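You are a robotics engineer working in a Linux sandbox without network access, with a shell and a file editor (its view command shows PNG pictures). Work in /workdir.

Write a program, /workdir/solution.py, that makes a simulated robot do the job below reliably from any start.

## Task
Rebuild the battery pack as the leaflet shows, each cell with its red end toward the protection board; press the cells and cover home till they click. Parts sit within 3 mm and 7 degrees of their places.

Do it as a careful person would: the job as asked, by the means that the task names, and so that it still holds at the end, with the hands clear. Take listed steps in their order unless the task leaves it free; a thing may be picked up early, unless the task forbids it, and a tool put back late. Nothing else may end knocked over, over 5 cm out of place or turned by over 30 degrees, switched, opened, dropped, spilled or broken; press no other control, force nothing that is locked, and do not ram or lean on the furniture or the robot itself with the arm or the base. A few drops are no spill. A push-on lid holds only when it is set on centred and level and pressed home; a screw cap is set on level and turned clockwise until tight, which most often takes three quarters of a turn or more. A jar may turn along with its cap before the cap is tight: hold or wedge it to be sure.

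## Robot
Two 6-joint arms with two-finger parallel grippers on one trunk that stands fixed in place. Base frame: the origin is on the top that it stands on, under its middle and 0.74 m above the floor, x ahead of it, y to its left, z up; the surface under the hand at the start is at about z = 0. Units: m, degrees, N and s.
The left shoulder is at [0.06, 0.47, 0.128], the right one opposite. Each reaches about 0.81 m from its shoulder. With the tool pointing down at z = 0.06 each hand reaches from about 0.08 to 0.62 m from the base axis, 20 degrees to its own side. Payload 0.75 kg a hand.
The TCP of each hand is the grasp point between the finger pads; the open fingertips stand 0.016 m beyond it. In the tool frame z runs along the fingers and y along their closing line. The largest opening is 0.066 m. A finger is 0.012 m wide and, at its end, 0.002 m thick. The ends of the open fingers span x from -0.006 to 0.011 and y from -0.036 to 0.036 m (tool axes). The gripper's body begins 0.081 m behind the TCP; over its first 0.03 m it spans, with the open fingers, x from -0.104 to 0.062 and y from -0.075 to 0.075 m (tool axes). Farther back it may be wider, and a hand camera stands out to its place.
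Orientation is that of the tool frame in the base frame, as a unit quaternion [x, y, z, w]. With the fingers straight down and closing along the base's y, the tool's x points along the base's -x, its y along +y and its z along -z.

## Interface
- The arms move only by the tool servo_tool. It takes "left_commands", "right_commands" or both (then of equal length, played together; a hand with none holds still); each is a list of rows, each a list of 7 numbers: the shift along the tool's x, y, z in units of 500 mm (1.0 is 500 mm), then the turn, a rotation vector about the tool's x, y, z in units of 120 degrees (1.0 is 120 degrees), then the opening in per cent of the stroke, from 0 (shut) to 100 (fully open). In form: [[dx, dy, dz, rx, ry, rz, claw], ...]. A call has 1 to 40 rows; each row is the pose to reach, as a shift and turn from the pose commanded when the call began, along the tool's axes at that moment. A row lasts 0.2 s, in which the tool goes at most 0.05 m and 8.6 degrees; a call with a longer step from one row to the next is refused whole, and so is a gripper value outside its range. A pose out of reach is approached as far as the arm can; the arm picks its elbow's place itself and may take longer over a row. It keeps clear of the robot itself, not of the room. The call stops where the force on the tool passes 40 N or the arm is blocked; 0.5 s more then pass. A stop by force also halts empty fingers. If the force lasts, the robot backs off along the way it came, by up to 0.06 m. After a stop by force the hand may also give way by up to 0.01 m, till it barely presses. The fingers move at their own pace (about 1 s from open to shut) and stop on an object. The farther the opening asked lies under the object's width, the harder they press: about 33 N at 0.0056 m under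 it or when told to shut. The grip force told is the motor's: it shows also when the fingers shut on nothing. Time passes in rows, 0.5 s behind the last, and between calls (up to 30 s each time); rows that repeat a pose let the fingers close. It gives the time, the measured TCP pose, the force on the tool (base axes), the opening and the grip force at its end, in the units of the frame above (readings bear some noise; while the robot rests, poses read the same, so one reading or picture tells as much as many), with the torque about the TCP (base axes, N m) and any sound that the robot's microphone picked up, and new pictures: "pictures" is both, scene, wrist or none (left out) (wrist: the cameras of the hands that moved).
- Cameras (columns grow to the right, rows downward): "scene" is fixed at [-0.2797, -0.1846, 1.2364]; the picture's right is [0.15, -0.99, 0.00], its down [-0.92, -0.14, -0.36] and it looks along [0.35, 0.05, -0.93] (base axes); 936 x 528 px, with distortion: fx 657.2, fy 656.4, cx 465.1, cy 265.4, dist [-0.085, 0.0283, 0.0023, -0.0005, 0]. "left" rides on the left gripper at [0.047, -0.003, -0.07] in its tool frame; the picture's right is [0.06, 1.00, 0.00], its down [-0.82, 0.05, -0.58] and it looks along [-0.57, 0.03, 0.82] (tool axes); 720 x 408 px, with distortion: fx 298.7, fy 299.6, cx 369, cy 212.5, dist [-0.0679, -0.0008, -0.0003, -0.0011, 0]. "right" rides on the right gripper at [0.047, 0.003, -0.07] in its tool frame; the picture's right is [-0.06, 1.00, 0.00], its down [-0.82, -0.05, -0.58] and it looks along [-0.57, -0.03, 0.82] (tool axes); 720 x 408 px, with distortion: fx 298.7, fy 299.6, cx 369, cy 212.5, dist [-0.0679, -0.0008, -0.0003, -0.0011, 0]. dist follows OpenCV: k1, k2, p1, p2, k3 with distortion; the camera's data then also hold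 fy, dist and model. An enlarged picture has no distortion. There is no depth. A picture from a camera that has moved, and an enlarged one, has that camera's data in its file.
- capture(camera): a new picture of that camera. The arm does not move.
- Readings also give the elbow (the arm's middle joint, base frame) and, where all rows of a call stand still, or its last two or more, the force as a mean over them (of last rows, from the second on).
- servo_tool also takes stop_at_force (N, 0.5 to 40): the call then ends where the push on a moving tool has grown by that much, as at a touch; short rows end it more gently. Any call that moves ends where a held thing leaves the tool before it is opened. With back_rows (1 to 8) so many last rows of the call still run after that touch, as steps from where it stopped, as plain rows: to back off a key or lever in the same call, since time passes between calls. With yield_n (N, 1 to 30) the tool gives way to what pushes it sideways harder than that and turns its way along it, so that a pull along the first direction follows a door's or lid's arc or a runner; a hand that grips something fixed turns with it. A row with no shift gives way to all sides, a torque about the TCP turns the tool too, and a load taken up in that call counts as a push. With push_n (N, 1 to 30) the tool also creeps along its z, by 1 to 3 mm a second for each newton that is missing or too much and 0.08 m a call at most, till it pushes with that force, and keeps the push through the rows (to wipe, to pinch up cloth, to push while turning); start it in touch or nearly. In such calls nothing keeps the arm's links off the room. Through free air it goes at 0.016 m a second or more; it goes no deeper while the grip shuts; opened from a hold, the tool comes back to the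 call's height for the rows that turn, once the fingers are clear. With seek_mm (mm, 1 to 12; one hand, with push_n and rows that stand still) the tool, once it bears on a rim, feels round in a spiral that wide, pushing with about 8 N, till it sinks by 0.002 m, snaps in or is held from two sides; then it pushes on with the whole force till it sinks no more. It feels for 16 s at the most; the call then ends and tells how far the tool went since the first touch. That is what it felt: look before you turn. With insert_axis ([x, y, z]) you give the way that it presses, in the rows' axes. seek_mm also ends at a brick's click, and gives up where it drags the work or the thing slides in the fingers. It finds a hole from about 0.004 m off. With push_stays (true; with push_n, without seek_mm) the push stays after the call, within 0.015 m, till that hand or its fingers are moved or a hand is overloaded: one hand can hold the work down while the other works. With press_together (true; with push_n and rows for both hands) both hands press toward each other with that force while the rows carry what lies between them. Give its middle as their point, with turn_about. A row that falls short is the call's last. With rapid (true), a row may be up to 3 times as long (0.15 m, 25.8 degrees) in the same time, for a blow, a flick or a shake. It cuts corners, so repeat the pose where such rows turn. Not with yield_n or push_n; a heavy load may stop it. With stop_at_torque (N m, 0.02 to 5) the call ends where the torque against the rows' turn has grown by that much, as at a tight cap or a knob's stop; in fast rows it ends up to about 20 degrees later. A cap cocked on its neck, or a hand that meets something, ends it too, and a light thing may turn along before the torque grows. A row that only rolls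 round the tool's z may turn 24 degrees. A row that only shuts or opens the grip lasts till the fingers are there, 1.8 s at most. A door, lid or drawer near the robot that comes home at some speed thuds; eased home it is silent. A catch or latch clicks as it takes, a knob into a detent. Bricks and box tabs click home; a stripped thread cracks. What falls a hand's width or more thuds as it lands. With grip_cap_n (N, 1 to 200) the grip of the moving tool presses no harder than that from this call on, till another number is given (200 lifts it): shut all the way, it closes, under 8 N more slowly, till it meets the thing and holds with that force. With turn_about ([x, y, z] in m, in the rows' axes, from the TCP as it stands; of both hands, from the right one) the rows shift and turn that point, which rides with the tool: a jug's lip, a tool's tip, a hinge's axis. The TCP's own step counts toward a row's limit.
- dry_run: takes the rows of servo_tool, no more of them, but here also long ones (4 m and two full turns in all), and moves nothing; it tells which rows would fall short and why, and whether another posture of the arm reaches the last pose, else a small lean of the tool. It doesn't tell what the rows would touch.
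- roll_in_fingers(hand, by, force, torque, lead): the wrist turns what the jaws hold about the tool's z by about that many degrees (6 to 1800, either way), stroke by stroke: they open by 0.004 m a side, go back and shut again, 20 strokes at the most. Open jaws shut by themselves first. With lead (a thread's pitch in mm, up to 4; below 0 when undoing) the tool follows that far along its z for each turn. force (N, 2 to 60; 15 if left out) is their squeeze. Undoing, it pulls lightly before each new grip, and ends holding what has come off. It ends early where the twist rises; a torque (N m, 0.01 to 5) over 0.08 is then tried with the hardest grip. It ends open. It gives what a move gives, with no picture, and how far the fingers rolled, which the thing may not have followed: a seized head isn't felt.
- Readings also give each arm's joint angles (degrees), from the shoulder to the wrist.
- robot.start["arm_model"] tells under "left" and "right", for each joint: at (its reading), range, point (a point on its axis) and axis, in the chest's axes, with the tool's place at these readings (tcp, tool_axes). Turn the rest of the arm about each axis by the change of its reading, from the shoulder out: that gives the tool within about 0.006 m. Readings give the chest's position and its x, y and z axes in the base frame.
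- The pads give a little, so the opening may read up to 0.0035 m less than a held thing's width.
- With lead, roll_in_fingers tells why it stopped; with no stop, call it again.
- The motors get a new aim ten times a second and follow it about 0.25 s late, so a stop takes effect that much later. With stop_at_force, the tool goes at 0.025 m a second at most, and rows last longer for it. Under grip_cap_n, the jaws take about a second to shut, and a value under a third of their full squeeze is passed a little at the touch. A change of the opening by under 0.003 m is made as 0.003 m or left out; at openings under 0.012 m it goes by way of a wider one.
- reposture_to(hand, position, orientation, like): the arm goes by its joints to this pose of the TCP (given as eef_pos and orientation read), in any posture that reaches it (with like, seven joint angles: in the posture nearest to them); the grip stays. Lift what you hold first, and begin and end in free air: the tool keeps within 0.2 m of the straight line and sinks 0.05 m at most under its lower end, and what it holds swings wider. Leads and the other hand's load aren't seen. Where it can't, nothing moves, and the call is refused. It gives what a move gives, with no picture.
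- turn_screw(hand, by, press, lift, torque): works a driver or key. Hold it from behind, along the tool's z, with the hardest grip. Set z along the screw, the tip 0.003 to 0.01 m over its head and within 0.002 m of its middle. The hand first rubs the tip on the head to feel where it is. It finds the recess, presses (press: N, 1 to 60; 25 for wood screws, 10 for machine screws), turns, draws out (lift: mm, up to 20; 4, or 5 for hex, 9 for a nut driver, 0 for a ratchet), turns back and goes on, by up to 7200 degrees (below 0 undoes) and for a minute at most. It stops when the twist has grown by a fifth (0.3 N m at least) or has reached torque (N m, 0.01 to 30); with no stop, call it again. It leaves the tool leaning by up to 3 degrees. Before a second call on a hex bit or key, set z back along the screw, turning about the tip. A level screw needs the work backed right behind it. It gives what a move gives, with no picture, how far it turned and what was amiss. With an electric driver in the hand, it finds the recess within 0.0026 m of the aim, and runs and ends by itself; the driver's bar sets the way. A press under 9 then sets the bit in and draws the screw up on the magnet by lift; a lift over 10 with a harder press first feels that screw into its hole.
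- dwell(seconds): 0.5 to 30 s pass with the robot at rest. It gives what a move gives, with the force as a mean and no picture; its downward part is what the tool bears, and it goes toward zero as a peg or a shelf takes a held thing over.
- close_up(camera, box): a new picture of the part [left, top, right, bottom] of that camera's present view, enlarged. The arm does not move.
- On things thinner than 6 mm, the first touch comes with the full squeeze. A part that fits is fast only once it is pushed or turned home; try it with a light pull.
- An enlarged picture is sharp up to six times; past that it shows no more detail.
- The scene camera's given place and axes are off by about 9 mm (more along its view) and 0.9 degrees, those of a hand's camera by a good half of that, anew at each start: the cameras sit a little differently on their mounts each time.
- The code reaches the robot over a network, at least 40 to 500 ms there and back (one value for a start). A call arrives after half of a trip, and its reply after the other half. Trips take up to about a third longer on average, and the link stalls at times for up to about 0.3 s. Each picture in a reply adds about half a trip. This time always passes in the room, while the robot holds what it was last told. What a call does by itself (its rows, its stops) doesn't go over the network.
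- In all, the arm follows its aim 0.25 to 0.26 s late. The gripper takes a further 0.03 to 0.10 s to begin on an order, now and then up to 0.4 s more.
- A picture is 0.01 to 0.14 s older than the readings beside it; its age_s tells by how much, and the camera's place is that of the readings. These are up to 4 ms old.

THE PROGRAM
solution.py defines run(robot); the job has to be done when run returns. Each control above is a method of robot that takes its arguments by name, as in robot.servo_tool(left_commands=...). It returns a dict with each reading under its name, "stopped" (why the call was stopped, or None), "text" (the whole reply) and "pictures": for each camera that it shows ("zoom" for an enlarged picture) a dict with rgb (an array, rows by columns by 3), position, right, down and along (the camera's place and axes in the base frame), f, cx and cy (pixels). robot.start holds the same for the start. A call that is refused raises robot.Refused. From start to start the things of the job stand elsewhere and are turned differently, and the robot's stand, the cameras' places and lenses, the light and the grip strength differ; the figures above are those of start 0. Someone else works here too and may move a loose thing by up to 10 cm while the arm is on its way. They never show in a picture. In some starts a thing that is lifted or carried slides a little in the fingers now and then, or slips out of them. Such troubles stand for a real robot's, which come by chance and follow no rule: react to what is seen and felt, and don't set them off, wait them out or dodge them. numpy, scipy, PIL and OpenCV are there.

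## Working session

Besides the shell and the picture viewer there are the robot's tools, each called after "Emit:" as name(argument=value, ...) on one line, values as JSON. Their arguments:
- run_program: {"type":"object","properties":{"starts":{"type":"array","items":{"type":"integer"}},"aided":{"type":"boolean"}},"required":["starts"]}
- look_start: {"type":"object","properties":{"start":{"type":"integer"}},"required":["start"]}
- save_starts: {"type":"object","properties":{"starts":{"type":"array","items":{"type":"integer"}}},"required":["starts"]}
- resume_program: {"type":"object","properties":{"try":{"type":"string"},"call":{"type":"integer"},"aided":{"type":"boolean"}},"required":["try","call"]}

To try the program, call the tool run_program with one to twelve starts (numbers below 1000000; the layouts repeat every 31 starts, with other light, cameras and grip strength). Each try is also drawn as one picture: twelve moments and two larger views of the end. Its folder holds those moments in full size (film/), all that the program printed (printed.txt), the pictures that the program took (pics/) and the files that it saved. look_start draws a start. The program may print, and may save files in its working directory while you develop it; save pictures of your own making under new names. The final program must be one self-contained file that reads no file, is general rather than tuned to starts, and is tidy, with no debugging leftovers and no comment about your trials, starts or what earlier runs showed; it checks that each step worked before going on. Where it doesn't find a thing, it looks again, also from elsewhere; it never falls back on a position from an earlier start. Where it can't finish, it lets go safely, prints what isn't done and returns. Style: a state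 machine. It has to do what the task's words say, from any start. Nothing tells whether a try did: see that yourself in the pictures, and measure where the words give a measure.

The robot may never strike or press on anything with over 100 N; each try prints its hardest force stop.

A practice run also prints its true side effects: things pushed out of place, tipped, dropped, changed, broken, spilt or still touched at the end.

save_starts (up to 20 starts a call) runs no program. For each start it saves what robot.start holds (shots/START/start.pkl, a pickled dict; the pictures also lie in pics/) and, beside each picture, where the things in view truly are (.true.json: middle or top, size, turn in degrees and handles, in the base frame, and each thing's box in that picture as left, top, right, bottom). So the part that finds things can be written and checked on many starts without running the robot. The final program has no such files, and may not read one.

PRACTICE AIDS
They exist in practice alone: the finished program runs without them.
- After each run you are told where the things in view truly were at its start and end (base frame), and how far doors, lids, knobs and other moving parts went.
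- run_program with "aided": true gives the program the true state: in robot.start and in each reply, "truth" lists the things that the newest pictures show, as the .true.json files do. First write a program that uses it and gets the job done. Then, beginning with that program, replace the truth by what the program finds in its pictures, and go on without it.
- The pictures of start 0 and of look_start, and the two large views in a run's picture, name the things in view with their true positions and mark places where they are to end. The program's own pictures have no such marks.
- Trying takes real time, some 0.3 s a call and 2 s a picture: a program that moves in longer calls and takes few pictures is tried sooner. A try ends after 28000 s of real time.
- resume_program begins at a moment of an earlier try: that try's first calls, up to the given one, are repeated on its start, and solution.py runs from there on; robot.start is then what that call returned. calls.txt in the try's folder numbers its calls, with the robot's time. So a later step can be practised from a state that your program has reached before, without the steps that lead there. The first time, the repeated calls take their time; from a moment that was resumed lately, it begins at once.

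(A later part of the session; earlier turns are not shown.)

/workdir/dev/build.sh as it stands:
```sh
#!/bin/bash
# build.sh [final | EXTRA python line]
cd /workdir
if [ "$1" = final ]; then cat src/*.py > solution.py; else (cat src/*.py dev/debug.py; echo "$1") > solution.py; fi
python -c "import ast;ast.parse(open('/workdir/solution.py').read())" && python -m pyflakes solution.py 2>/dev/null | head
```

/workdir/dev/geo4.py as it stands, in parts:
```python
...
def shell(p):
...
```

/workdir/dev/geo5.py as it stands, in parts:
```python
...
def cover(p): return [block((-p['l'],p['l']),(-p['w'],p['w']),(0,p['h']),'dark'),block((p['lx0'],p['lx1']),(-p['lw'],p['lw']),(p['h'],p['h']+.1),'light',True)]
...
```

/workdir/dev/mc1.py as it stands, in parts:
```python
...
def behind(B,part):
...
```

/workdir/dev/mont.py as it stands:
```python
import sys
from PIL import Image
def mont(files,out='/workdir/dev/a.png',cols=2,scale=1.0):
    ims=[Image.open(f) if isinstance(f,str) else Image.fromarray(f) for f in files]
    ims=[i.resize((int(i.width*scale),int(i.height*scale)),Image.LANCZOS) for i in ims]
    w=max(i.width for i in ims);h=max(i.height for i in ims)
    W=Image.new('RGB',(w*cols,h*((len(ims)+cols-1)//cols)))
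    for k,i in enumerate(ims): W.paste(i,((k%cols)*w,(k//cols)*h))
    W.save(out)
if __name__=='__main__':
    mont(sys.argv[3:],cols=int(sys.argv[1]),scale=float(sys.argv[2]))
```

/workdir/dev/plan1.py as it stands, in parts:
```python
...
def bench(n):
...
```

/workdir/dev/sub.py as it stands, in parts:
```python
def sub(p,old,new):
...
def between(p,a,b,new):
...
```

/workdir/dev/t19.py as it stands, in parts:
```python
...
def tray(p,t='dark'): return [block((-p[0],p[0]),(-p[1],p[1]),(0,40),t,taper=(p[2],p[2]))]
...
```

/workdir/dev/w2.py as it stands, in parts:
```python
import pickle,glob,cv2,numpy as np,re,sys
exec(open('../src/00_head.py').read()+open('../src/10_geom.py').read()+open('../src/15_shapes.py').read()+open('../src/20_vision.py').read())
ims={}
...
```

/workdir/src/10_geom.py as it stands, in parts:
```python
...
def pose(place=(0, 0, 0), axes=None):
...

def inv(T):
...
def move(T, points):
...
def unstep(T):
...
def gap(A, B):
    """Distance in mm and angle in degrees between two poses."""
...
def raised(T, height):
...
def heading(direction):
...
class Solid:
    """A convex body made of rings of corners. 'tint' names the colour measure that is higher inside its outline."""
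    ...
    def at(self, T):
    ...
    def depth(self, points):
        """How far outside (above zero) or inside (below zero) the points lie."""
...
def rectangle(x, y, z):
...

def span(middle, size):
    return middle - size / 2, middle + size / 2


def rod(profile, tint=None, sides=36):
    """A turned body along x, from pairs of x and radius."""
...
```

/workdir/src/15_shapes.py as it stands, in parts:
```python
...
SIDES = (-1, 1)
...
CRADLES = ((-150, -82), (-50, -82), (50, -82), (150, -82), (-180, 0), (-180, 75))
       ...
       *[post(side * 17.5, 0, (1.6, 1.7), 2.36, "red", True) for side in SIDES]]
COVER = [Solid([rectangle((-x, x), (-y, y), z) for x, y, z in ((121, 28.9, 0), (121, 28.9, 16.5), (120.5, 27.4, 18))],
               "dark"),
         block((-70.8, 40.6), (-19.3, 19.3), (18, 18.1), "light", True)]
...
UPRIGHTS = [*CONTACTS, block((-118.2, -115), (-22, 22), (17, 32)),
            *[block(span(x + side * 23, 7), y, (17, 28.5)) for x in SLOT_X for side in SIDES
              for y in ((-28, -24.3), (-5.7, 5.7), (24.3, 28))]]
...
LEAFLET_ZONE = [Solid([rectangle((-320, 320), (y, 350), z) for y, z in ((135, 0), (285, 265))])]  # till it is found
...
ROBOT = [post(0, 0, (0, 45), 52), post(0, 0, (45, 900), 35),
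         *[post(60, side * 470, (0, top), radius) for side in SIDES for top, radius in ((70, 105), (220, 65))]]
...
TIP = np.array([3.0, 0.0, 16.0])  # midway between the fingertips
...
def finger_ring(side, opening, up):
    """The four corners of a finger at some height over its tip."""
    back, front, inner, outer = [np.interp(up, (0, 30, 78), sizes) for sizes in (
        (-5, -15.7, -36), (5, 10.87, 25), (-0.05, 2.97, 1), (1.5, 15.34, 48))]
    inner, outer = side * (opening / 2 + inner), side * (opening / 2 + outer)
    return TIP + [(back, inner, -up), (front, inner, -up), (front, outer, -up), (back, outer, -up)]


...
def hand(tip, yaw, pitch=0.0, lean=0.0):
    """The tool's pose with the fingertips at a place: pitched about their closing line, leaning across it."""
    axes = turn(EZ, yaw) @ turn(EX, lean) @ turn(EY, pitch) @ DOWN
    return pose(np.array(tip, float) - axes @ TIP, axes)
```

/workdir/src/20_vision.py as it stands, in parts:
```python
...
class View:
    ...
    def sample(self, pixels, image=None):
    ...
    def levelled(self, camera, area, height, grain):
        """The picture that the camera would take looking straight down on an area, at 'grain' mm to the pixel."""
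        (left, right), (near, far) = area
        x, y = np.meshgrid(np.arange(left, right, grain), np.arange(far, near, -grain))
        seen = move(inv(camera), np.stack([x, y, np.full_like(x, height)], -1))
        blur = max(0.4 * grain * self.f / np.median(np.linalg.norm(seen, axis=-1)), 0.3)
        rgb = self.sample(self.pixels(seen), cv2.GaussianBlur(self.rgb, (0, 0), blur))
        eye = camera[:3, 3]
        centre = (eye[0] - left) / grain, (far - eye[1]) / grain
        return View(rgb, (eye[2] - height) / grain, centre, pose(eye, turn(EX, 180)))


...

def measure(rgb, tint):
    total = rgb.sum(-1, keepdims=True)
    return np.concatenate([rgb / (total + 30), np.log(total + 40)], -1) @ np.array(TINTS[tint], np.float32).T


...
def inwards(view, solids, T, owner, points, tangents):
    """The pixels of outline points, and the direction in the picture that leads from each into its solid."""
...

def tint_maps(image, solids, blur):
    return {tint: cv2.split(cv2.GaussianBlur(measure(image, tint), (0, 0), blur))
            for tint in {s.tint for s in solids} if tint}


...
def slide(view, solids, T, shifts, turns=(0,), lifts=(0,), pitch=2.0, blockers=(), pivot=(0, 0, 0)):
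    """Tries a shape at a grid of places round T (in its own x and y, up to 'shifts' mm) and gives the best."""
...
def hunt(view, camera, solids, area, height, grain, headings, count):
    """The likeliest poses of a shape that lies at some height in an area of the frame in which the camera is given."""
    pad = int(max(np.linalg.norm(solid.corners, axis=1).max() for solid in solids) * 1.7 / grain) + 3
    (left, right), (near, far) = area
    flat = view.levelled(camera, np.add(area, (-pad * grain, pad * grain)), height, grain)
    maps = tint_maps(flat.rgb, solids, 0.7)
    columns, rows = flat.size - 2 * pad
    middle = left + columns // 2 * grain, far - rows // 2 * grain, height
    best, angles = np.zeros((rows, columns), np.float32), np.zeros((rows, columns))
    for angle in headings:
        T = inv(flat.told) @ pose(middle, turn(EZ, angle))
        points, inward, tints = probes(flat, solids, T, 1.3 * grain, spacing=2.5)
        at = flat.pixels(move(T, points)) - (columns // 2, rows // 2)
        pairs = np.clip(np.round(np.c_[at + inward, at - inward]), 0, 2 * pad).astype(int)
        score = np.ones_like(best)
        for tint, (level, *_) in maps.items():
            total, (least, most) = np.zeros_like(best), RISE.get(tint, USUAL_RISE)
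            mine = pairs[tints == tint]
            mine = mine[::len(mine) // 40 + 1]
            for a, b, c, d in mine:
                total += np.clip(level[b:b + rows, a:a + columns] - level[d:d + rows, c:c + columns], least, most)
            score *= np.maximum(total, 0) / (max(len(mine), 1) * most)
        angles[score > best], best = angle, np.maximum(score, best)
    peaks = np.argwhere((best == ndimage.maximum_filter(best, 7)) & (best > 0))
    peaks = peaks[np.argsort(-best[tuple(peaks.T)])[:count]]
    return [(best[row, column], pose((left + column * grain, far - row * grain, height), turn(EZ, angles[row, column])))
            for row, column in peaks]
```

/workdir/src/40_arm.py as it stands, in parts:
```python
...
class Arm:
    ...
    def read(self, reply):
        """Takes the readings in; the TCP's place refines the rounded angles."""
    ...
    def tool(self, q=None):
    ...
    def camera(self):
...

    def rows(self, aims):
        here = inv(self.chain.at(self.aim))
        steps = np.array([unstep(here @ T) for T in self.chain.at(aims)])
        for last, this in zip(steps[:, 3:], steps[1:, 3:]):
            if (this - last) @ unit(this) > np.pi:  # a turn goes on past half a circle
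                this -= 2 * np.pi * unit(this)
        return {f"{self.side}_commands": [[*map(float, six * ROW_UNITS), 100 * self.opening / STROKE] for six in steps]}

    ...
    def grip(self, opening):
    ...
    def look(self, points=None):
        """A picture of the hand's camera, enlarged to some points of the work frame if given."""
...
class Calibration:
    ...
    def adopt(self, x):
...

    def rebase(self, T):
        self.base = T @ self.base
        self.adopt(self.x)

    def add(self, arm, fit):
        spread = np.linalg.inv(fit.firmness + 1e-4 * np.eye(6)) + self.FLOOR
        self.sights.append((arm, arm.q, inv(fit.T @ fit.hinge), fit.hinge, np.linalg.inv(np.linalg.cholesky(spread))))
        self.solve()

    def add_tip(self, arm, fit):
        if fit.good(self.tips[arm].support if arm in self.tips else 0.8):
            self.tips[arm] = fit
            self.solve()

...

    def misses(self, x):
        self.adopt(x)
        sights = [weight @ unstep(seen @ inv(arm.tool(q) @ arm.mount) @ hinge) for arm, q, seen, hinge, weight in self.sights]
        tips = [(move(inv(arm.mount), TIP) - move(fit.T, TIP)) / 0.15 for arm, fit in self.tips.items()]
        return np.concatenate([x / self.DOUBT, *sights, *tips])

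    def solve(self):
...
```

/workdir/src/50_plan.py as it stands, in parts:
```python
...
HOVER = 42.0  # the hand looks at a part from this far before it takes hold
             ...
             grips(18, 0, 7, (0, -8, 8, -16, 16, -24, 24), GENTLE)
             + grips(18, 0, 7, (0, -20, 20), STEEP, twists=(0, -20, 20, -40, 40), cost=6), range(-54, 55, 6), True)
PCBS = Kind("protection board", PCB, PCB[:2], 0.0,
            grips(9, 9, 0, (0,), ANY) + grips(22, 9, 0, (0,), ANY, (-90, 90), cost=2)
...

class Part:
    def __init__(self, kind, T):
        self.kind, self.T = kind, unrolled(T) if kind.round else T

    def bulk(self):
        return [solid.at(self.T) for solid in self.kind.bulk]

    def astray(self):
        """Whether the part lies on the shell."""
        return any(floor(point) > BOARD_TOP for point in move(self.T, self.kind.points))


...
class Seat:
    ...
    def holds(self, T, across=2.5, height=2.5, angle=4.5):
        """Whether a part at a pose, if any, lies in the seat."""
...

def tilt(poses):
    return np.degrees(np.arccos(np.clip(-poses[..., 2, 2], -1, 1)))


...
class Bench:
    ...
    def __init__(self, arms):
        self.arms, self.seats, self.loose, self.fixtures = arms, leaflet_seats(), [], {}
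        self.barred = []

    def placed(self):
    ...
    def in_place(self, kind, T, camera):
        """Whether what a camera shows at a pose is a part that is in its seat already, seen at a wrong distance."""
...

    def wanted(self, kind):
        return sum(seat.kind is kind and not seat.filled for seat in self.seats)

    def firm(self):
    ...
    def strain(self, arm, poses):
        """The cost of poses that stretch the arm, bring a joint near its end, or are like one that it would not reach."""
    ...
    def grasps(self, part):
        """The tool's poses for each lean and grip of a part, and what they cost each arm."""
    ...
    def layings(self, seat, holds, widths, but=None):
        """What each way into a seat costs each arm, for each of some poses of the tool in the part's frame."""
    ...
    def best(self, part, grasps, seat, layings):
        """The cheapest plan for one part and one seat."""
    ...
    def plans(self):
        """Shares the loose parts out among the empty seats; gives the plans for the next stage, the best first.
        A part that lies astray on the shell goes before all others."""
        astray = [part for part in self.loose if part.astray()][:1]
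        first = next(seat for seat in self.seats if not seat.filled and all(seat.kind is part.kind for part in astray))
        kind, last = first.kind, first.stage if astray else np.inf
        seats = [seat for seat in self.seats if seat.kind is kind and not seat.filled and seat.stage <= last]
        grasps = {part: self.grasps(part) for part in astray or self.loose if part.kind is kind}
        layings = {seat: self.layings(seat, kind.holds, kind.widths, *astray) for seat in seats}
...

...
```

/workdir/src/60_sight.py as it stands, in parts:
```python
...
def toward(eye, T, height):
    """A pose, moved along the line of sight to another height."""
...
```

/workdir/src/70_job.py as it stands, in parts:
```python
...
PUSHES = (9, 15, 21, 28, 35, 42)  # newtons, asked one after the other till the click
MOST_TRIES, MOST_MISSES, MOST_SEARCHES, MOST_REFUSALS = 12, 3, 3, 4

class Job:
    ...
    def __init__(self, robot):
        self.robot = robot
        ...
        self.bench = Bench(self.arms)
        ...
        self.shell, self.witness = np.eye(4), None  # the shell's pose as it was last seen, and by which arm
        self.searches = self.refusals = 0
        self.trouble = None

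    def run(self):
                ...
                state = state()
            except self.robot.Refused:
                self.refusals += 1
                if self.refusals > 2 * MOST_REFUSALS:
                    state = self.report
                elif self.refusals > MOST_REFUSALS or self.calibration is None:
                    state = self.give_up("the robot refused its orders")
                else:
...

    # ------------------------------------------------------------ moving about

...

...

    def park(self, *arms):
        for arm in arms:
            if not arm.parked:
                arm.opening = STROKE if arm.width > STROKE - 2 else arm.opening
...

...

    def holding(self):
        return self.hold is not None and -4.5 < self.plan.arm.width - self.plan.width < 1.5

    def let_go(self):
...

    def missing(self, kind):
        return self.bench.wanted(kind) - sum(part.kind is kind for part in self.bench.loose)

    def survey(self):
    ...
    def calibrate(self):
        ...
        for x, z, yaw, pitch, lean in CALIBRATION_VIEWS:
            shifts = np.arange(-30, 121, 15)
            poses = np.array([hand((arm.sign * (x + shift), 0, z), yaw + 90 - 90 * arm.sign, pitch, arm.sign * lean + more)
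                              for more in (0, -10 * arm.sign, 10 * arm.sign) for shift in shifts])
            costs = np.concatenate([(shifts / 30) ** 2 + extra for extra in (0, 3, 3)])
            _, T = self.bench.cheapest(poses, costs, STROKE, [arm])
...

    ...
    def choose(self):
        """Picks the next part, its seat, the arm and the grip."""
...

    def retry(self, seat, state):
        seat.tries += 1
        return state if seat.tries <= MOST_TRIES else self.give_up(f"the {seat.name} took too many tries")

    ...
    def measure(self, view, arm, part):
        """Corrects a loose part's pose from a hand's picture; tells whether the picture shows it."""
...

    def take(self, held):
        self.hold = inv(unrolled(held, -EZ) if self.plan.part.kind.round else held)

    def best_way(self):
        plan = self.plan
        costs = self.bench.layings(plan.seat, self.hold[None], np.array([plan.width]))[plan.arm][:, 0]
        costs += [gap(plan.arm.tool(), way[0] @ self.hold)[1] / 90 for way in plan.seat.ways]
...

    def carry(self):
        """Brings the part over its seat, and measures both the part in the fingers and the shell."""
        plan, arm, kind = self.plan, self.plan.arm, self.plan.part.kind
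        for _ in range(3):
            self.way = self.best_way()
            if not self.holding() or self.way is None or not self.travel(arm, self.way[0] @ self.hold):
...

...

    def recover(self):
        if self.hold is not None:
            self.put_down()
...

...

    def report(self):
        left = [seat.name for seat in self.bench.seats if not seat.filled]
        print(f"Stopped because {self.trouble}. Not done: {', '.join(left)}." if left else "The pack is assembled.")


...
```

```bash
cd /workdir/dev; cat mc1.py; cat base.py; cat v1.py
```

```text
from plan1 import *
from multiprocessing import Pool
def case(seed):
    rs=np.random.RandomState(seed); n=seed%31; B=bench(n)
    for a in B.arms: a.offsets=np.r_[rs.normal(-0.6,1.0),rs.normal(0,[.8,.8,2,2,2])]
    kind=[PCBS,CELLS,PCBS,CELLS,CELLS,PCBS,COVERS][seed%7]
    part=rs.choice([p for p in B.loose if p.kind is kind]); T0=part.T
    for _ in range(200):
        a=rs.uniform(0,2*np.pi); d=rs.uniform(50,100); xy=T0[:2,3]+d*np.array([np.cos(a),np.sin(a)])
        T=pose((*xy,kind.rest+floor(xy)),turn(EZ,heading(T0[:3,0])+rs.uniform(-90,90)*(kind is not COVERS)))
        if len({floor(c) for c in move(T,kind.bulk[0].corners)})>1 or floor(xy)>5: continue
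        if clearance(GROUND,raised(T,2)[None],kind.points)[0]<1 or clearance(B.obstacles(part),T[None],kind.points)[0]<6: continue
        break
    else: return None
    part.T=T
    if kind is not PCBS: B.loose=[p for p in B.loose if p.kind is not PCBS]; B.seats[0].filled=True
    if kind is COVERS:
        B.loose=[part]
        for s in B.seats[:-1]: s.filled=True
    return B,part
def behind(B,part):
    q=move(inv(B.arms[0].base),part.T[:3,3]); W=np.radians(76.4)
    return q,min(-((q[0]-60)*np.sin(W)-(s*q[1]+470)*np.cos(W)) for s in (1,-1))
def one(seed):
    c=case(seed)
    if c is None: return None
    B,part=c; t=time.time(); poses,costs=B.grasps(part); best=min(c.min() for c in costs.values())
    T=poses.reshape(-1,4,4)[np.min([c.ravel() for c in costs.values()],0).argmin()]
    return seed,part.kind.name[:2],best,tilt(T),*behind(B,part),part.T,time.time()-t
if __name__=='__main__':
    with Pool(2) as P: R=[r for r in P.map(one,range(int(sys.argv[1]),int(sys.argv[2]))) if r]
    for k in ('pr','ce','co'):
        M=[r for r in R if r[1]==k]; print(k,len(M),'inf',sum(not np.isfinite(r[2]) for r in M),'>30',sum(30<r[2]<np.inf for r in M),'time %.2f'%np.mean([r[-1] for r in M]))
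        for r in sorted(M,key=lambda r:r[5]):
            if r[2]>float(sys.argv[3]): print('   %d L%d cost %.0f t%.0f base(%.0f,%.0f) behind %.0f work(%.0f,%.0f|%.0f)'%(r[0],r[0]%31,r[2],r[3],*r[4][:2],r[5],*r[6][:2,3],heading(r[6][:3,0])))
import glob,pickle,sys,time,json,os
def load(upto='99'):
    src=''.join(open(f).read() for f in sorted(glob.glob('/workdir/src/*.py')) if os.path.basename(f)[:2]<=upto)
    g={}; exec(compile(src,'solution','exec'),g); return g
globals().update({k:v for k,v in load(os.environ.get('UPTO','99')).items() if k!='__builtins__'})
np.set_printoptions(precision=2,suppress=True,linewidth=170)
from PIL import Image
sys.path.insert(0,'/workdir/dev')
from mont import mont
def overlay(view,solids,T,blockers=(),up=1,img=None,reach=3):
    if img is None: img=cv2.resize(view.rgb.astype(np.uint8),None,fx=up,fy=up,interpolation=cv2.INTER_CUBIC)
    tags,points,_,inward,target,strength=match(view,solids,T,reach,blockers)
    px=view.pixels(move(T,points)); miss=((target-px)*inward).sum(1)
    for p,m,s in zip(px,miss,strength):
        q=np.round((p+0.5)*up-0.5).astype(int)
        cv2.rectangle(img,tuple(map(int,q)),tuple(map(int,q+(up>1))),(0,255,0) if (abs(m)<1.2 and s>.25) else (255,0,255),-1)
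    return img
def undist(p):
    K=np.array([[p['f'],0,p['cx']],[0,p.get('fy',p['f']),p['cy']],[0,0,1]]); K2=K.copy(); K2[1,1]=p['f']
    q=dict(p); q['rgb']=cv2.undistort(np.ascontiguousarray(p['rgb']),K,np.array(p['dist']),None,K2); return View.of(q)
def loadlog(d):
    d=glob.glob("/workdir/runs/%03d_start%s"%(int(str(d).split(":")[0]),(str(d).split(":")+["*"])[1]))[0]
    L=pickle.load(open(d+'/log.pkl','rb'))
    for e in L:
        if e['pic']['rgb'].ndim<3: e['pic']['rgb']=cv2.imdecode(e['pic']['rgb'],1)
    return L
class LoggedArm:
    def __init__(s,e): s.e=e; s.mount=e['mount']; s.width=e['w']
    def camera(s): return s.e['tool']@s.mount
    def tool(s): return s.e['tool']
    def blinds(s): return [x.at(inv(s.mount)) for x in fingers(s.width)]
KINDS={k.name:k for k in (CELLS,PCBS,COVERS)} if 'COVERS' in globals() else {}
def gam(im): return (255*(np.clip(im,0,255)/255)**0.7).astype(np.uint8)
from plan1 import *
import re
def state(tag, idx):
    r,s=tag.split(':'); L=loadlog(tag); e=L[idx]; B=bench(int(s)%31)
    txt=open(glob.glob('/workdir/runs/%03d_start%s/log.txt'%(int(r),s))[0]).read()
    x=np.array(re.findall(r'   x \[(.*?)\] res',txt,re.S)[-1].split(),float)
    for a,own in zip(B.arms,x[6:].reshape(2,12)): a.base=e['base']; a.offsets=own[:6]
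    B.loose=[Part(KINDS[n],T) for n,T in e['loose']]
    for n,T in e['placed']:
        for seat in B.seats:
            if gap(seat.poses[0],T)[0]<1: seat.filled=True
    return B,e
def options(B,part,n=12):
    poses,costs=B.grasps(part); k=part.kind; out=[]
    for arm,c in costs.items():
        for i in np.argsort(c.ravel())[:400]:
            l,g=np.unravel_index(i,c.shape)
            if np.isfinite(c[l,g]): out.append((c[l,g],arm.side,k.twists[g],poses[l,g],l,g))
    out.sort(key=lambda o:o[0]); seen={}
    for c,side,tw,T,l,g in out:
        if seen.get(tw,0)>=2: continue
        seen[tw]=seen.get(tw,0)+1
        rel=inv(part.T)@T; back=np.linalg.norm((part.T@k.leans[l]@k.grips[g]-T)[:3,3])
        print('  %.1f %s tw %d tilt %.0f lean %.0f back %.0f tip'%(c,side,tw,tilt(T),np.degrees(np.arcsin(T[2,1])),back),move(T,TIP),'rel',move(rel,TIP))
if __name__=='__main__':
    L=loadlog(sys.argv[1])
    if len(sys.argv)==2: print([(i,e['name']) for i,e in enumerate(L)]); sys.exit()
    for i in sys.argv[2:]:
        B,e=state(sys.argv[1],int(i)); part=min(B.loose,key=lambda p:gap(p.T,e['part'][1])[0]); print(part.kind.name,part.T[:3,3],heading(part.T[:3,0])); options(B,part)
```

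```bash
cd /workdir/dev; cat plan1.py | head -40; cat > w3.py <<'E'
from mc1 import *
def one(n):
    B=bench(n); out=[]
    for part in B.loose:
        poses,costs=B.grasps(part); best=min(c.min() for c in costs.values())
        T=poses.reshape(-1,4,4)[np.min([c.ravel() for c in costs.values()],0).argmin()]
        q,b=behind(B,part)
        out.append((best,n,part.kind.name[:2],tilt(T),q[:2],b,part.T[:3,3],heading(part.T[:3,0]),inv(B.arms[0].base)[:2,3]))
    return out
if __name__=='__main__':
    with Pool(2) as P: R=sum(P.map(one,range(31)),[])
    for r in sorted(R,key=lambda r:-r[0])[:22]: print('%.1f L%d %s t%.0f base%s behind %.0f work%s %.0f shell%s'%r)
    import collections
    print(collections.Counter(tuple(np.round(r[-1])) for r in R if r[2]=='co'))
E
python w3.py
```

```text
from base import *
from lay import layout
def bench(n):
    st=pickle.load(open(f'../shots/{n}/start.pkl','rb')); l=layout(n)
    arms=[Arm(type('R',(),dict(start=st))(),s) for s in ('right','left')]
    for a in arms: a.base=l['Bw']
    B=Bench(arms); lf=[t for t in l['raw'] if t['name']=='battery leaflet'][0]
    LT=l['Bw']@pose(np.r_[np.array(lf['centre'][:2])*1e3,0],turn(EZ,lf['yaw']))@pose((0,-96.5,0))
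    B.fixtures=dict(leaflet=[s.at(LT) for s in LEAFLET],tray=[s.at(l['tray']@pose((0,0,-20))) for s in TRAY])
    def lift(T,kind):
        T=T.copy(); 
        if kind is CELLS and 9.5<T[2,3]<13.9: T[2,3]=14
        if kind is PCBS and 1<T[2,3]<5: T[2,3]=5
        return Part(kind,T)
    B.loose=[lift(T,CELLS) for T in l['cells']]+[lift(l['board'],PCBS),Part(COVERS,l['cover'])]
    return B
if __name__=='__main__':
  for n in map(int,sys.argv[1:]) if len(sys.argv)>1 else range(31):
    B=bench(n); t0=time.time(); out=[]
    while not all(s.filled for s in B.seats):
        p=B.plans()[0]; g=inv(p.part.T)@p.grasp
        out.append('%s%.0f/t%.0f'%(p.arm.side[0],p.cost,tilt(p.grasp))+('(%.0f,%.0f z%.1f)'%(*p.part.T[:2,3],move(g,TIP)@g[:3,2]) if p.cost>6 else ''))
        B.loose.remove(p.part); p.seat.filled=True
    print(n,'%.1fs'%(time.time()-t0),*out)
44.2 L29 ce t49 base[-4. 95.] behind 150 work[   5. -187.    9.] -153 shell[183. 100.]
29.2 L4 ce t18 base[391. 231.] behind -266 work[-231.   58.    9.] 90 shell[333.  -0.]
10.4 L25 ce t37 base[  18. -139.] behind 119 work[  89. -215.    9.] -34 shell[233. -50.]
9.8 L1 ce t20 base[425. 165.] behind -283 work[-115.   92.   14.] -100 shell[333.  50.]
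9.7 L30 ce t31 base[48. 86.] behind 102 work[-136. -135.    9.] 175 shell[183. -50.]
9.1 L11 ce t33 base[  19. -181.] behind 108 work[ 131. -214.    9.] -149 shell[233. -50.]
8.4 L27 ce t36 base[ 43. -89.] behind 106 work[  39. -190.    9.] 149 shell[233. -50.]
7.6 L0 ce t31 base[  26. -185.] behind 100 work[ 135. -207.    9.] 161 shell[233. -50.]
6.7 L15 ce t30 base[ 49. 140.] behind 88 work[ -90. -134.    9.] -4 shell[183.  50.]
6.7 L0 ce t30 base[73. 76.] behind 80 work[-126. -160.    9.] -170 shell[233. -50.]
6.7 L28 ce t30 base[76. 30.] behind 88 work[ -30. -207.    9.] 14 shell[283.  -0.]
6.4 L12 ce t29 base[86. -6.] behind 84 work[   6. -197.    9.] -12 shell[283.  -0.]
6.4 L25 ce t29 base[65. 91.] behind 84 work[-141. -168.    9.] -149 shell[233. -50.]
6.3 L27 ce t29 base[ 73. -39.] behind 89 work[ -11. -160.    9.] -155 shell[233. -50.]
5.8 L29 pr t36 base[ 49. -82.] behind 102 work[ 182. -134.    5.] -81 shell[183. 100.]
5.5 L30 ce t25 base[ 71. -93.] behind 78 work[  43. -112.   14.] -169 shell[183. -50.]
5.5 L23 ce t25 base[ 87. -44.] behind 74 work[  44. -196.    9.] 131 shell[283.  -0.]
5.1 L6 ce t24 base[75. 89.] behind 75 work[-139. -108.   14.] -1 shell[183. -50.]
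4.2 L28 ce t24 base[ 84. -68.] behind 71 work[  68. -199.    9.] 180 shell[283.  -0.]
4.2 L15 ce t25 base[68. 68.] behind 87 work[ -18. -115.   15.] 102 shell[183.  50.]
3.9 L7 ce t12 base[153.  17.] behind 16 work[ -67. -130.    9.] 1 shell[283. -50.]
3.8 L19 ce t20 base[ 73. 161.] behind 60 work[ -61. -160.    9.] 23 shell[233. 100.]
Counter({(np.float64(233.0), np.float64(-50.0)): 8, (np.float64(283.0), np.float64(-0.0)): 5, (np.float64(333.0), np.float64(50.0)): 2, (np.float64(183.0), np.float64(-50.0)): 2, (np.float64(283.0), np.float64(-50.0)): 2, (np.float64(283.0), np.float64(-100.0)): 2, (np.float64(233.0), np.float64(100.0)): 2, (np.float64(283.0), np.float64(50.0)): 2, (np.float64(333.0), np.float64(-100.0)): 1, (np.float64(333.0), np.float64(-0.0)): 1, (np.float64(183.0), np.float64(50.0)): 1, (np.float64(283.0), np.float64(100.0)): 1, (np.float64(233.0), np.float64(-0.0)): 1, (np.float64(183.0), np.float64(100.0)): 1})
```

```bash
cd /workdir; awk 'length>120 {print FILENAME":"FNR": "length}' src/*.py | tr '\n' ' '; echo; python -m pyflakes --version; python -m pycodestyle --version; cat src/*.py > /tmp/all.py; python - <<'E'
import ast,re,collections
src=open('/tmp/all.py').read(); t=ast.parse(src)
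defs=set(); uses=collections.Counter()
for n in ast.walk(t):
    if isinstance(n,(ast.FunctionDef,ast.ClassDef)): defs.add(n.name)
    if isinstance(n,ast.Name):
        if isinstance(n.ctx,ast.Store): defs.add(n.id)
        else: uses[n.id]+=1
    if isinstance(n,ast.Attribute):
        if isinstance(n.ctx,ast.Store): defs.add(n.attr)
        else: uses[n.attr]+=1
    if isinstance(n,ast.alias): defs.add(n.asname or n.name)
print('unused',sorted(d for d in defs if not uses[d]))
for f in ast.walk(t):
    if isinstance(f,ast.FunctionDef):
        st={n.id for n in ast.walk(f) if isinstance(n,ast.Name) and isinstance(n.ctx,ast.Store)}|{a.arg for a in f.args.args}
        ld={n.id for n in ast.walk(f) if isinstance(n,ast.Name) and isinstance(n.ctx,ast.Load)}
        if st-ld-{'_','self'}: print(f.name,st-ld-{'_'})
print([f.name for f in ast.walk(t) if isinstance(f,(ast.FunctionDef,ast.ClassDef)) and not ast.get_docstring(f) and not f.name.startswith('__')])
E
```

```text
src/15_shapes.py:11: 123 src/15_shapes.py:13: 124 src/15_shapes.py:34: 122 src/20_vision.py:70: 123 src/20_vision.py:193: 125 src/20_vision.py:213: 126 src/40_arm.py:206: 126 src/50_plan.py:16: 127 src/50_plan.py:43: 122 src/50_plan.py:80: 122 src/50_plan.py:89: 121 src/50_plan.py:155: 124 src/50_plan.py:159: 121 src/50_plan.py:175: 127 src/50_plan.py:179: 121 src/50_plan.py:185: 122 src/50_plan.py:266: 124 src/50_plan.py:271: 123 src/50_plan.py:304: 121 src/50_plan.py:311: 121 src/60_sight.py:48: 121 src/60_sight.py:79: 128 src/60_sight.py:83: 122 src/70_job.py:7: 127 src/70_job.py:133: 122 src/70_job.py:153: 122 src/70_job.py:180: 123 src/70_job.py:197: 121 src/70_job.py:402: 124 src/70_job.py:442: 122 
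unused ['_', '__init__']
hunt {'near', 'right'}
carry {'plan'}
['unit', 'turn', 'rotvec', 'pose', 'inv', 'move', 'unstep', 'blend', 'raised', 'heading', 'squared', 'rectangle', 'block', 'span', 'measure', 'tint_maps', 'apply', 'angle_about', 'Part', 'straight_ways', 'tilt', 'area_corners', 'convincing', 'run', 'at', 'of', 'pixels', 'holds', 'sample', 'good', 'tool', 'camera', 'solve', 'rows', 'glide', 'grip', 'adopt', 'rebase', 'add', 'add_tip', 'count', 'misses', 'solve', 'bulk', 'placed', 'wanted', 'obstacles', 'attempt', 'run', 'route', 'park', 'holding', 'note_fixtures', 'missing', 'retry', 'take', 'best_way', 'recover', 'give_up', 'report']
python3.13: No module named pyflakes
python3.13: No module named pycodestyle
```

```bash
cd /workdir; awk 'length>120 {print FILENAME":"FNR": "$0}' src/*.py | sed 's/^src\///'; cat dev/sub.py
```

```text
15_shapes.py:11: CELL = [rod([(-32.5, 8.25), (-31.5, 9.25), (20.5, 9.25)], "green"), rod([(20.5, 9.25), (31.5, 9.25), (32.5, 8.25)], "red")]
15_shapes.py:13:        Solid([rectangle((-x, x), (-y, y), z) for x, y, z in ((11.07, 4.48, 1.6), (11.07, 4.48, 18.85), (10.2, 3.6, 19.75))],
15_shapes.py:34:           *[block(span(x + a * 24, 6), span(y + b * 8.7, 4), (0, 9.5)) for x, y in CRADLES for a in SIDES for b in SIDES]]
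20_vision.py:70:     """Points on the visible outlines of solids at pose T in the camera's frame: their solids' numbers, places, directions.
20_vision.py:193:     offsets = inwards(view, solids, T, owner, points, tangents)[1] * np.maximum(width * view.f / move(T, points)[:, 2:], 1.2)
20_vision.py:213:                 rise = np.max([view.sample(at[:, mine] + inward[mine], level) - view.sample(at[:, mine] - inward[mine], level)
40_arm.py:206:         sights = [weight @ unstep(seen @ inv(arm.tool(q) @ arm.mount) @ hinge) for arm, q, seen, hinge, weight in self.sights]
50_plan.py:16:              hand((offset, 0, height), yaw, pitch) @ pose((0, 0, depth)), width, twist, cost + (offset / 10) ** 2 + abs(twist))
50_plan.py:43:             + grips(22, 13, 3, (0,), np.outer(SIDES, range(60, 81, 4)).ravel(), (-90, 90), cost=2), (0, -18, 18, -34, 34))
50_plan.py:80:         return np.hypot(*shift[:2]) < across and shift[2] < height and min(gap(T, home)[1] for home in self.poses) < angle
50_plan.py:89:     steps = ((-2.5, 57, 10), (-2.5, 47, 10), (-2.5, 37.5, 10), (5.5, 37.5, 10), (5.5, 33.5, 3), (4, 30.5, 0), (1, 27, 0))
50_plan.py:155:         return any(seat.filled and seat.kind is kind and seat.holds(toward(camera[:3, 3], T, seat.poses[0][2, 3]), 5, 1, 12)
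50_plan.py:159:         """Whether a part may lie outside the tray. That is hard to make out, so it gives way to one that overlaps it."""
50_plan.py:175:         return parts + self.fixtures.get("leaflet", LEAFLET_ZONE) + UPRIGHTS + [solid.at(self.arms[0].base) for solid in ROBOT]
50_plan.py:179:         return [solid for part in self.loose if part is not but for solid in part.bulk()] + self.fixtures.get("tray", [])
50_plan.py:185:         """The cost of poses that stretch the arm, bring a joint near its end, or are like one that it would not reach."""
50_plan.py:266:         """The best plan for the same part and seat, now that the part is known better; a grip like the last is favoured."""
50_plan.py:271:         return self.best(plan.part, (poses, costs), plan.seat, self.layings(plan.seat, kind.holds, kind.widths, plan.part))
50_plan.py:304:         cost += self.strain(plan.arm, raised(poses @ hold, HOVER)) + (0 if kind.round else 60 * kind.rolls[:, 1, 2] ** 2)
50_plan.py:311:         """Joint angles on the way to a posture: even in the joints, bowed up or aside as far as it takes to be clear."""
60_sight.py:48:     """The parts of a kind that a picture shows in an area, the surest first; 'depth' is the doubt about their height."""
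60_sight.py:79:     guesses = [(None, lifts) for lifts in ((-4, 0, 4), (8, 12, 16, 20), (-8, -12))] + [(axes, (-4, 0, 4, 8)) for axes in slopes]
60_sight.py:83:         T = slide(view, [solid.at(attitude) for solid in solids], inv(camera) @ level, (12, 12), (-8, -4, 0, 4, 8), lifts,
70_job.py:7: FIXTURES = {"leaflet": (LEAFLET_FACE, LEAFLET, ((-120, 150), (110, 230))), "tray": (TRAY[:1], TRAY, ((-470, -340), (10, 200)))}
70_job.py:133:                 known = any(solid.depth(column).min() < 0 for solid in taken) or self.bench.in_place(kind, part.T, camera)
70_job.py:153:         self.bench.fixtures = {name: [solid.at(back) for solid in solids] for name, solids in self.bench.fixtures.items()}
70_job.py:180:             poses = np.array([hand((arm.sign * (x + shift), 0, z), yaw + 90 - 90 * arm.sign, pitch, arm.sign * lean + more)
70_job.py:197:         """Looks with the hands' cameras for things that the scene camera didn't show; for parts first round the mast."""
70_job.py:402:         """Pushes on the part with the fingertips, harder and harder till it clicks: on its middle, then toward its ends."""
70_job.py:442:         """The part has met something on its way in: lifts it for another try or, after some, puts it down to see what."""
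def sub(p,old,new):
    p='/workdir/'+p; s=open(p).read(); assert s.count(old)==1,(p,old,s.count(old)); open(p,'w').write(s.replace(old,new))
def between(p,a,b,new):
    p='/workdir/'+p; s=open(p).read(); i=s.index(a); j=s.index(b,i) if b else len(s); open(p,'w').write(s[:i]+new+s[j:])
```

```bash
cd /workdir/dev; cat > w4.py <<'E'
from sub import *
open('/workdir/src/00_head.py','w').write('''"""Rebuilds the battery pack as its leaflet shows: protection board, far row of cells, near row of cells, cover.

Things are found by fitting the outlines of their shapes to pictures: from afar with the scene camera, from close by with
the hands' cameras. Since the arms' readings are off by degrees, each hand first calibrates itself on the shell.

The job is a state machine, the class Job at the end. Its usual course is

    begin - survey - calibrate - search - choose - ... - choose - finish - report

and from choose, for each part,

    protection board:   approach - grasp - carry - lay - check
    cell:               approach - grasp - carry - lay - press
    cover:              inspect, then take_aim - approach - grasp - carry - lay - press

A step that didn't work leads to scout, reconsider, look_around, back_off, check or recover, and from there back to survey
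or choose.
"""

from itertools import chain, product

import cv2
import numpy as np
from scipy import ndimage
from scipy.optimize import least_squares, linear_sum_assignment
from scipy.spatial.transform import Rotation

'''.replace('''from afar with the scene camera, from close by with
the hands' cameras. Since''','''from afar with the scene camera, from close by
with the hands' cameras. Since''').replace('''and from there back to survey
or choose.''','''and from there back to
survey or choose.'''))
p='src/15_shapes.py'
sub(p,'''"green"), rod([(20.5''','''"green"),
        rod([(20.5''')
sub(p,'''       Solid([rectangle((-x, x), (-y, y), z) for x, y, z in ((11.07, 4.48, 1.6), (11.07, 4.48, 18.85), (10.2, 3.6, 19.75))],
             "cream"),''','''       chamfered([(11.07, 4.48, 1.6), (11.07, 4.48, 18.85), (10.2, 3.6, 19.75)], "cream"),''')
sub(p,'''COVER = [Solid([rectangle((-x, x), (-y, y), z) for x, y, z in ((121, 28.9, 0), (121, 28.9, 16.5), (120.5, 27.4, 18))],
               "dark"),''','''COVER = [chamfered([(121, 28.9, 0), (121, 28.9, 16.5), (120.5, 27.4, 18)], "dark"),''')
sub(p,'''(0, 9.5)) for x, y in CRADLES for a in SIDES for b in SIDES]]''','''(0, 9.5))
            for (x, y), a, b in product(CRADLES, SIDES, SIDES)]]''')
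sub(p,'''TIP + [(back, inner, -up)''','''TIP + [(back, inner, -up)''')
sub(p,'''    return pose(np.array(tip, float) - axes @ TIP, axes)
''','''    return pose(np.array(tip, float) - axes @ TIP, axes)


''')
sub('src/10_geom.py','''def span(middle''','''def chamfered(profile, tint):
    """A centred block whose sides draw in, from rows of half length, half width and height."""
    return Solid([rectangle((-x, x), (-y, y), z) for x, y, z in profile], tint)


def span(middle''')
p='src/20_vision.py'
sub(p,'''    """Points on the visible outlines of solids at pose T in the camera's frame: their solids' numbers, places, directions.

    Blockers are solids in the camera's frame that may stand in the way."""''','''    """Points on the visible outlines of solids at pose T in the camera's frame: their solids' numbers, places and
    directions. Blockers are solids in the camera's frame that may stand in the way."""''')
sub(p,'''    offsets = inwards(view, solids, T, owner, points, tangents)[1] * np.maximum(width * view.f / move(T, points)[:, 2:], 1.2)
''','''    _, inward = inwards(view, solids, T, owner, points, tangents)
    offsets = inward * np.maximum(width * view.f / move(T, points)[:, 2:], 1.2)
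''')
sub(p,'''                rise = np.max([view.sample(at[:, mine] + inward[mine], level) - view.sample(at[:, mine] - inward[mine], level)
                               for level in maps[tint]], 0)
''','''                inside, outside = at[:, mine] + inward[mine], at[:, mine] - inward[mine]
                rise = np.max([view.sample(inside, level) - view.sample(outside, level) for level in maps[tint]], 0)
''')
sub(p,'''    (left, right), (near, far) = area
    flat = view''','''    (left, _), (_, far) = area
    flat = view''')
sub(p,'''            for row, column in peaks]
''','''            for row, column in peaks]


''')
sub(p,'''def measure(rgb, tint):
''','''def measure(rgb, tint):
    """A tint's colour measures at each pixel."""
''')
sub(p,'''def tint_maps(image, solids, blur):
''','''def tint_maps(image, solids, blur):
    """For each tint of some solids, a blurred picture of each of its measures."""
''')
p='src/40_arm.py'
sub(p,'''    def misses(self, x):
        self.adopt(x)
        sights = [weight @ unstep(seen @ inv(arm.tool(q) @ arm.mount) @ hinge) for arm, q, seen, hinge, weight in self.sights]
''','''    def misses(self, x):
        """How far a guess is from what was told and from what was seen, in units of the doubt about each."""
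        self.adopt(x)
        sights = [weight @ unstep(seen @ inv(arm.tool(q) @ arm.mount) @ hinge)
                  for arm, q, seen, hinge, weight in self.sights]
''')
sub(p,'''    def rows(self, aims):
''','''    def rows(self, aims):
        """The robot's command rows for some sets of joint angles."""
''')
sub(p,'''    def rebase(self, T):
''','''    def rebase(self, T):
        """Shifts the work frame."""
''')
sub(p,'''    def add(self, arm, fit):
''','''    def add(self, arm, fit):
        """Takes in a sight of the shell."""
''')
sub(p,'''    def add_tip(self, arm, fit):
''','''    def add_tip(self, arm, fit):
        """Takes in a sight of the fingertips, if it is the best so far."""
''')
p='src/50_plan.py'
sub(p,'''pitch) @ pose((0, 0, depth)), width, twist, cost + (offset / 10) ** 2 + abs(twist))''','''pitch) @ pose((0, 0, depth)),
             width, twist, cost + (offset / 10) ** 2 + abs(twist))''')
sub(p,'''(-90, 90), cost=2), (0, -18, 18, -34, 34))''','''(-90, 90), cost=2),
            rolls=(0, -18, 18, -34, 34))''')
sub(p,'''cost=6), range(-54, 55, 6), True)''','''cost=6),
             rolls=range(-54, 55, 6), is_round=True)''')
sub(p,'''        return np.hypot(*shift[:2]) < across and shift[2] < height and min(gap(T, home)[1] for home in self.poses) < angle
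''','''        turned = min(gap(T, home)[1] for home in self.poses)
        return np.hypot(*shift[:2]) < across and shift[2] < height and turned < angle
''')
sub(p,'''(5.5, 37.5, 10), (5.5, 33.5, 3),''','''(5.5, 37.5, 10),
             (5.5, 33.5, 3),''')
sub(p,'''        return any(seat.filled and seat.kind is kind and seat.holds(toward(camera[:3, 3], T, seat.poses[0][2, 3]), 5, 1, 12)
                   for seat in self.seats)''','''        return any(seat.holds(toward(camera[:3, 3], T, seat.poses[0][2, 3]), 5, 1, 12)
                   for seat in self.seats if seat.filled and seat.kind is kind)''')
sub(p,'''"""Whether a part may lie outside the tray. That is hard to make out, so it gives way to one that overlaps it."""''','''"""Whether a part may lie outside the tray. The tray is hard to make out, so its place gives way a little."""''')
sub(p,'''        return parts + self.fixtures.get("leaflet", LEAFLET_ZONE) + UPRIGHTS + [solid.at(self.arms[0].base) for solid in ROBOT]
''','''        body = [solid.at(self.arms[0].base) for solid in ROBOT]
        return parts + self.fixtures.get("leaflet", LEAFLET_ZONE) + UPRIGHTS + body
''')
sub(p,'''        return [solid for part in self.loose if part is not but for solid in part.bulk()] + self.fixtures.get("tray", [])
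''','''        parts = [solid for part in self.loose if part is not but for solid in part.bulk()]
        return parts + self.fixtures.get("tray", [])
''')
sub(p,'''"""The cost of poses that stretch the arm, bring a joint near its end, or are like one that it would not reach."""''','''"""The cost of poses that stretch the arm, bring a joint near its end, or are like a barred one."""''')
sub(p,'''        self.barred = []
''','''        self.barred = []  # arms and poses that didn't work
''')
sub(p,'''"""The best plan for the same part and seat, now that the part is known better; a grip like the last is favoured."""''','''"""The best plan for the same part and seat, now that the part is known better. It favours a like grip."""''')
sub(p,'''        return self.best(plan.part, (poses, costs), plan.seat, self.layings(plan.seat, kind.holds, kind.widths, plan.part))
''','''        layings = self.layings(plan.seat, kind.holds, kind.widths, plan.part)
        return self.best(plan.part, (poses, costs), plan.seat, layings)
''')
sub(p,'''        cost += self.strain(plan.arm, raised(poses @ hold, HOVER)) + (0 if kind.round else 60 * kind.rolls[:, 1, 2] ** 2)
''','''        cost += self.strain(plan.arm, raised(poses @ hold, HOVER))
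        cost += 0 if kind.round else 60 * kind.rolls[:, 1, 2] ** 2
''')
sub(p,'''"""Joint angles on the way to a posture: even in the joints, bowed up or aside as far as it takes to be clear."""''','''"""Joint angles on the way to a posture: even in the joints, bowed up or aside till the way is clear."""''')
sub(p,'''class Part:
''','''class Part:
    """A part of some kind at a pose."""

''')
sub(p,'''def tilt(poses):
''','''def tilt(poses):
    """By how many degrees the tool is off the vertical."""
''')
sub(p,'''    def wanted(self, kind):
''','''    def wanted(self, kind):
        """How many parts of a kind are still to be put in."""
''')
sub(p,'''        astray = [part for part in self.loose if part.astray()][:1]
''','''        self.loose = [part for part in self.loose if self.wanted(part.kind)]
        astray = [part for part in self.loose if part.astray()][:1]
''')
p='src/60_sight.py'
sub(p,'''"""The parts of a kind that a picture shows in an area, the surest first; 'depth' is the doubt about their height."""''','''"""The parts of a kind that a picture shows in an area, the surest first; their height is in doubt by 'depth'."""''')
sub(p,'''(-8, -12))] + [(axes, (-4, 0, 4, 8)) for axes in slopes]''','''(-8, -12))]
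    guesses += [(axes, (-4, 0, 4, 8)) for axes in slopes]''')
sub(p,'''        T = slide(view, [solid.at(attitude) for solid in solids], inv(camera) @ level, (12, 12), (-8, -4, 0, 4, 8), lifts,
                  2, blinds)
''','''        leaning = [solid.at(attitude) for solid in solids]
        T = slide(view, leaning, inv(camera) @ level, (12, 12), (-8, -4, 0, 4, 8), lifts, 2, blinds)
''')
p='src/70_job.py'
sub(p,'''(110, 230))), "tray"''','''(110, 230))),
            "tray"''')
sub(p,'''                known = any(solid.depth(column).min() < 0 for solid in taken) or self.bench.in_place(kind, part.T, camera)
''','''                known = any(solid.depth(column).min() < 0 for solid in taken)
                known = known or self.bench.in_place(kind, part.T, camera)
''')
sub(p,'''        self.bench.fixtures = {name: [solid.at(back) for solid in solids] for name, solids in self.bench.fixtures.items()}
''','''        for name, solids in self.bench.fixtures.items():
            self.bench.fixtures[name] = [solid.at(back) for solid in solids]
''')
sub(p,'''            shifts = np.arange(-30, 121, 15)
            poses = np.array([hand((arm.sign * (x + shift), 0, z), yaw + 90 - 90 * arm.sign, pitch, arm.sign * lean + more)
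                              for more in (0, -10 * arm.sign, 10 * arm.sign) for shift in shifts])
''','''            shifts, facing = np.arange(-30, 121, 15), yaw + 90 - 90 * arm.sign
            poses = np.array([hand((arm.sign * (x + shift), 0, z), facing, pitch, arm.sign * (lean + more))
                              for more in (0, -10, 10) for shift in shifts])
''')
sub(p,'''"""Looks with the hands' cameras for things that the scene camera didn't show; for parts first round the mast."""''','''"""Looks with the hands' cameras for what the scene camera didn't show; for parts first round the mast."""''')
sub(p,'''"""Pushes on the part with the fingertips, harder and harder till it clicks: on its middle, then toward its ends."""''','''"""Pushes on the part with the fingertips, ever harder till it clicks: on its middle, then toward its ends."""''')
sub(p,'''"""The part has met something on its way in: lifts it for another try or, after some, puts it down to see what."""''','''"""The part has met something on its way in: lifts it to try again or, at last, puts it down to look."""''')
sub(p,'''        plan, arm, kind = self.plan, self.plan.arm, self.plan.part.kind
        for _ in range(3):
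            self.way''','''        arm, kind = self.plan.arm, self.plan.part.kind
        for _ in range(3):
            self.way''')
sub(p,'MOST_TRIES, MOST_MISSES, MOST_SEARCHES, MOST_REFUSALS = 12, 3, 3, 4','MOST_TRIES, MOST_MISSES, MOST_SEARCHES, MOST_FAULTS = 12, 3, 3, 4')
sub(p,'self.searches = self.refusals = 0','self.searches = self.faults = 0')
between(p,'            except self.robot.Refused:','    # ------------------------------------------------------------ moving about','''            except self.robot.Refused:
                state = self.fault("the robot refused its orders")
            except (ValueError, cv2.error):
                state = self.fault("a pose could not be worked out")

''')
sub(p,'''    def recover(self):
''','''    def fault(self, trouble):
        """A state was broken off: starts afresh a few times, then ends the job."""
        self.faults += 1
        if self.faults <= MOST_FAULTS and self.calibration is not None:
            return self.recover
        self.trouble = trouble
        return self.finish if self.faults <= 2 * MOST_FAULTS else self.report

    def recover(self):
        """Empties the hand, to look at everything anew."""
''')
sub(p,'''    def holding(self):
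''','''    def holding(self):
        """Whether the fingers stand as wide as the part that they should hold."""
''')
sub(p,'''    def missing(self, kind):
''','''    def missing(self, kind):
        """How many parts of a kind are still to be found."""
''')
sub(p,'''    def best_way(self):
''','''    def best_way(self):
        """The way into the seat that suits the present hold, or None."""
''')
sub(p,'''    def take(self, held):
''','''    def take(self, held):
        """Notes the held part's pose in the tool's frame."""
''')
sub(p,'''    def retry(self, seat, state):
''','''    def retry(self, seat, state):
        """Goes on to a state, unless the seat has had all its tries."""
''')
sub(p,'''    def park(self, *arms):
''','''    def park(self, *arms):
        """Takes hands out of the way; tells whether all of them are."""
''')
sub(p,'''    def report(self):
''','''    def report(self):
        """Says what isn't done."""
''')
E
python w4.py; cd ..; awk 'length>120 {print FILENAME":"FNR": "length}' src/*.py; cd dev; ./build.sh final; grep -n -B3 -A1 "^# ------" ../solution.py | grep -v "^--" | head -70; sed -n 1,28p ../solution.py
```

```text
25-from scipy.optimize import least_squares, linear_sum_assignment
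26-from scipy.spatial.transform import Rotation
27-
28:# ---------------------------------------------------------------- poses (millimetres, 4 x 4)
29-
182-                 tint, only_top)
183-
184-
185:# ---------------------------------------------------------------- the shapes of things
186-# The work frame is the shell's: x toward the protection board's pegs, y toward the leaflet, z up from the table.
267-    return pose(np.array(tip, float) - axes @ TIP, axes)
268-
269-
270:# ---------------------------------------------------------------- fitting outlines of known shapes to pictures
271-
518-            for row, column in peaks]
519-
520-
521:# ---------------------------------------------------------------- arm kinematics
522-
594-        return np.nan_to_num((left / MARGINS).min(-1), nan=-90.0)
595-
596-
597:# ---------------------------------------------------------------- moving an arm with soft, sticky joints
598-
813-        self.adopt(self.x)
814-
815-
816:# ---------------------------------------------------------------- choosing grips, ways into seats, and routes
817-
1165-        self.misses = 0
1166-
1167-
1168:# ---------------------------------------------------------------- recognising things
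1169-
1295-    return camera @ fit.T if fit.whole(0.68) else None
1296-
1297-
1298:# ---------------------------------------------------------------- the job, as a state machine
1299-
"""Rebuilds the battery pack as its leaflet shows: protection board, far row of cells, near row of cells, cover.

Things are found by fitting the outlines of their shapes to pictures: from afar with the scene camera, from close by
with the hands' cameras. Since the arms' readings are off by degrees, each hand first calibrates itself on the shell.

The job is a state machine, the class Job at the end. Its usual course is

    begin - survey - calibrate - search - choose - ... - choose - finish - report

and from choose, for each part,

    protection board:   approach - grasp - carry - lay - check
    cell:               approach - grasp - carry - lay - press
    cover:              inspect, then take_aim - approach - grasp - carry - lay - press

A step that didn't work leads to scout, reconsider, look_around, back_off, check or recover, and from there back to
survey or choose.
"""

from itertools import chain, product

import cv2
import numpy as np
from scipy import ndimage
from scipy.optimize import least_squares, linear_sum_assignment
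from scipy.spatial.transform import Rotation

# ---------------------------------------------------------------- poses (millimetres, 4 x 4)
```

```bash
cd /workdir/dev; ./build.sh; python -c "print([640026+l for l in (29,4,25,30,27,11,0,28,12,23,6,15)], 640026%31)"; python plan1.py 29 4 3
```

```text
[640055, 640030, 640051, 640056, 640053, 640037, 640026, 640054, 640038, 640049, 640032, 640041] 0
29 43.8s r23/t36(182,-134 z-7.3) l1/t0 l1/t0 r4/t20 l1/t6 l2/t14 l35/t48(5,-187 z0.0) l0/t0
4 62.9s r0/t0 r1/t0 l1/t0 l1/t0 r1/t0 l1/t8 l30/t18(-231,58 z2.0) r1/t8
3 56.7s r0/t0 r1/t0 r1/t0 l1/t0 r1/t6 r1/t8 l2/t12 r0/t0
```

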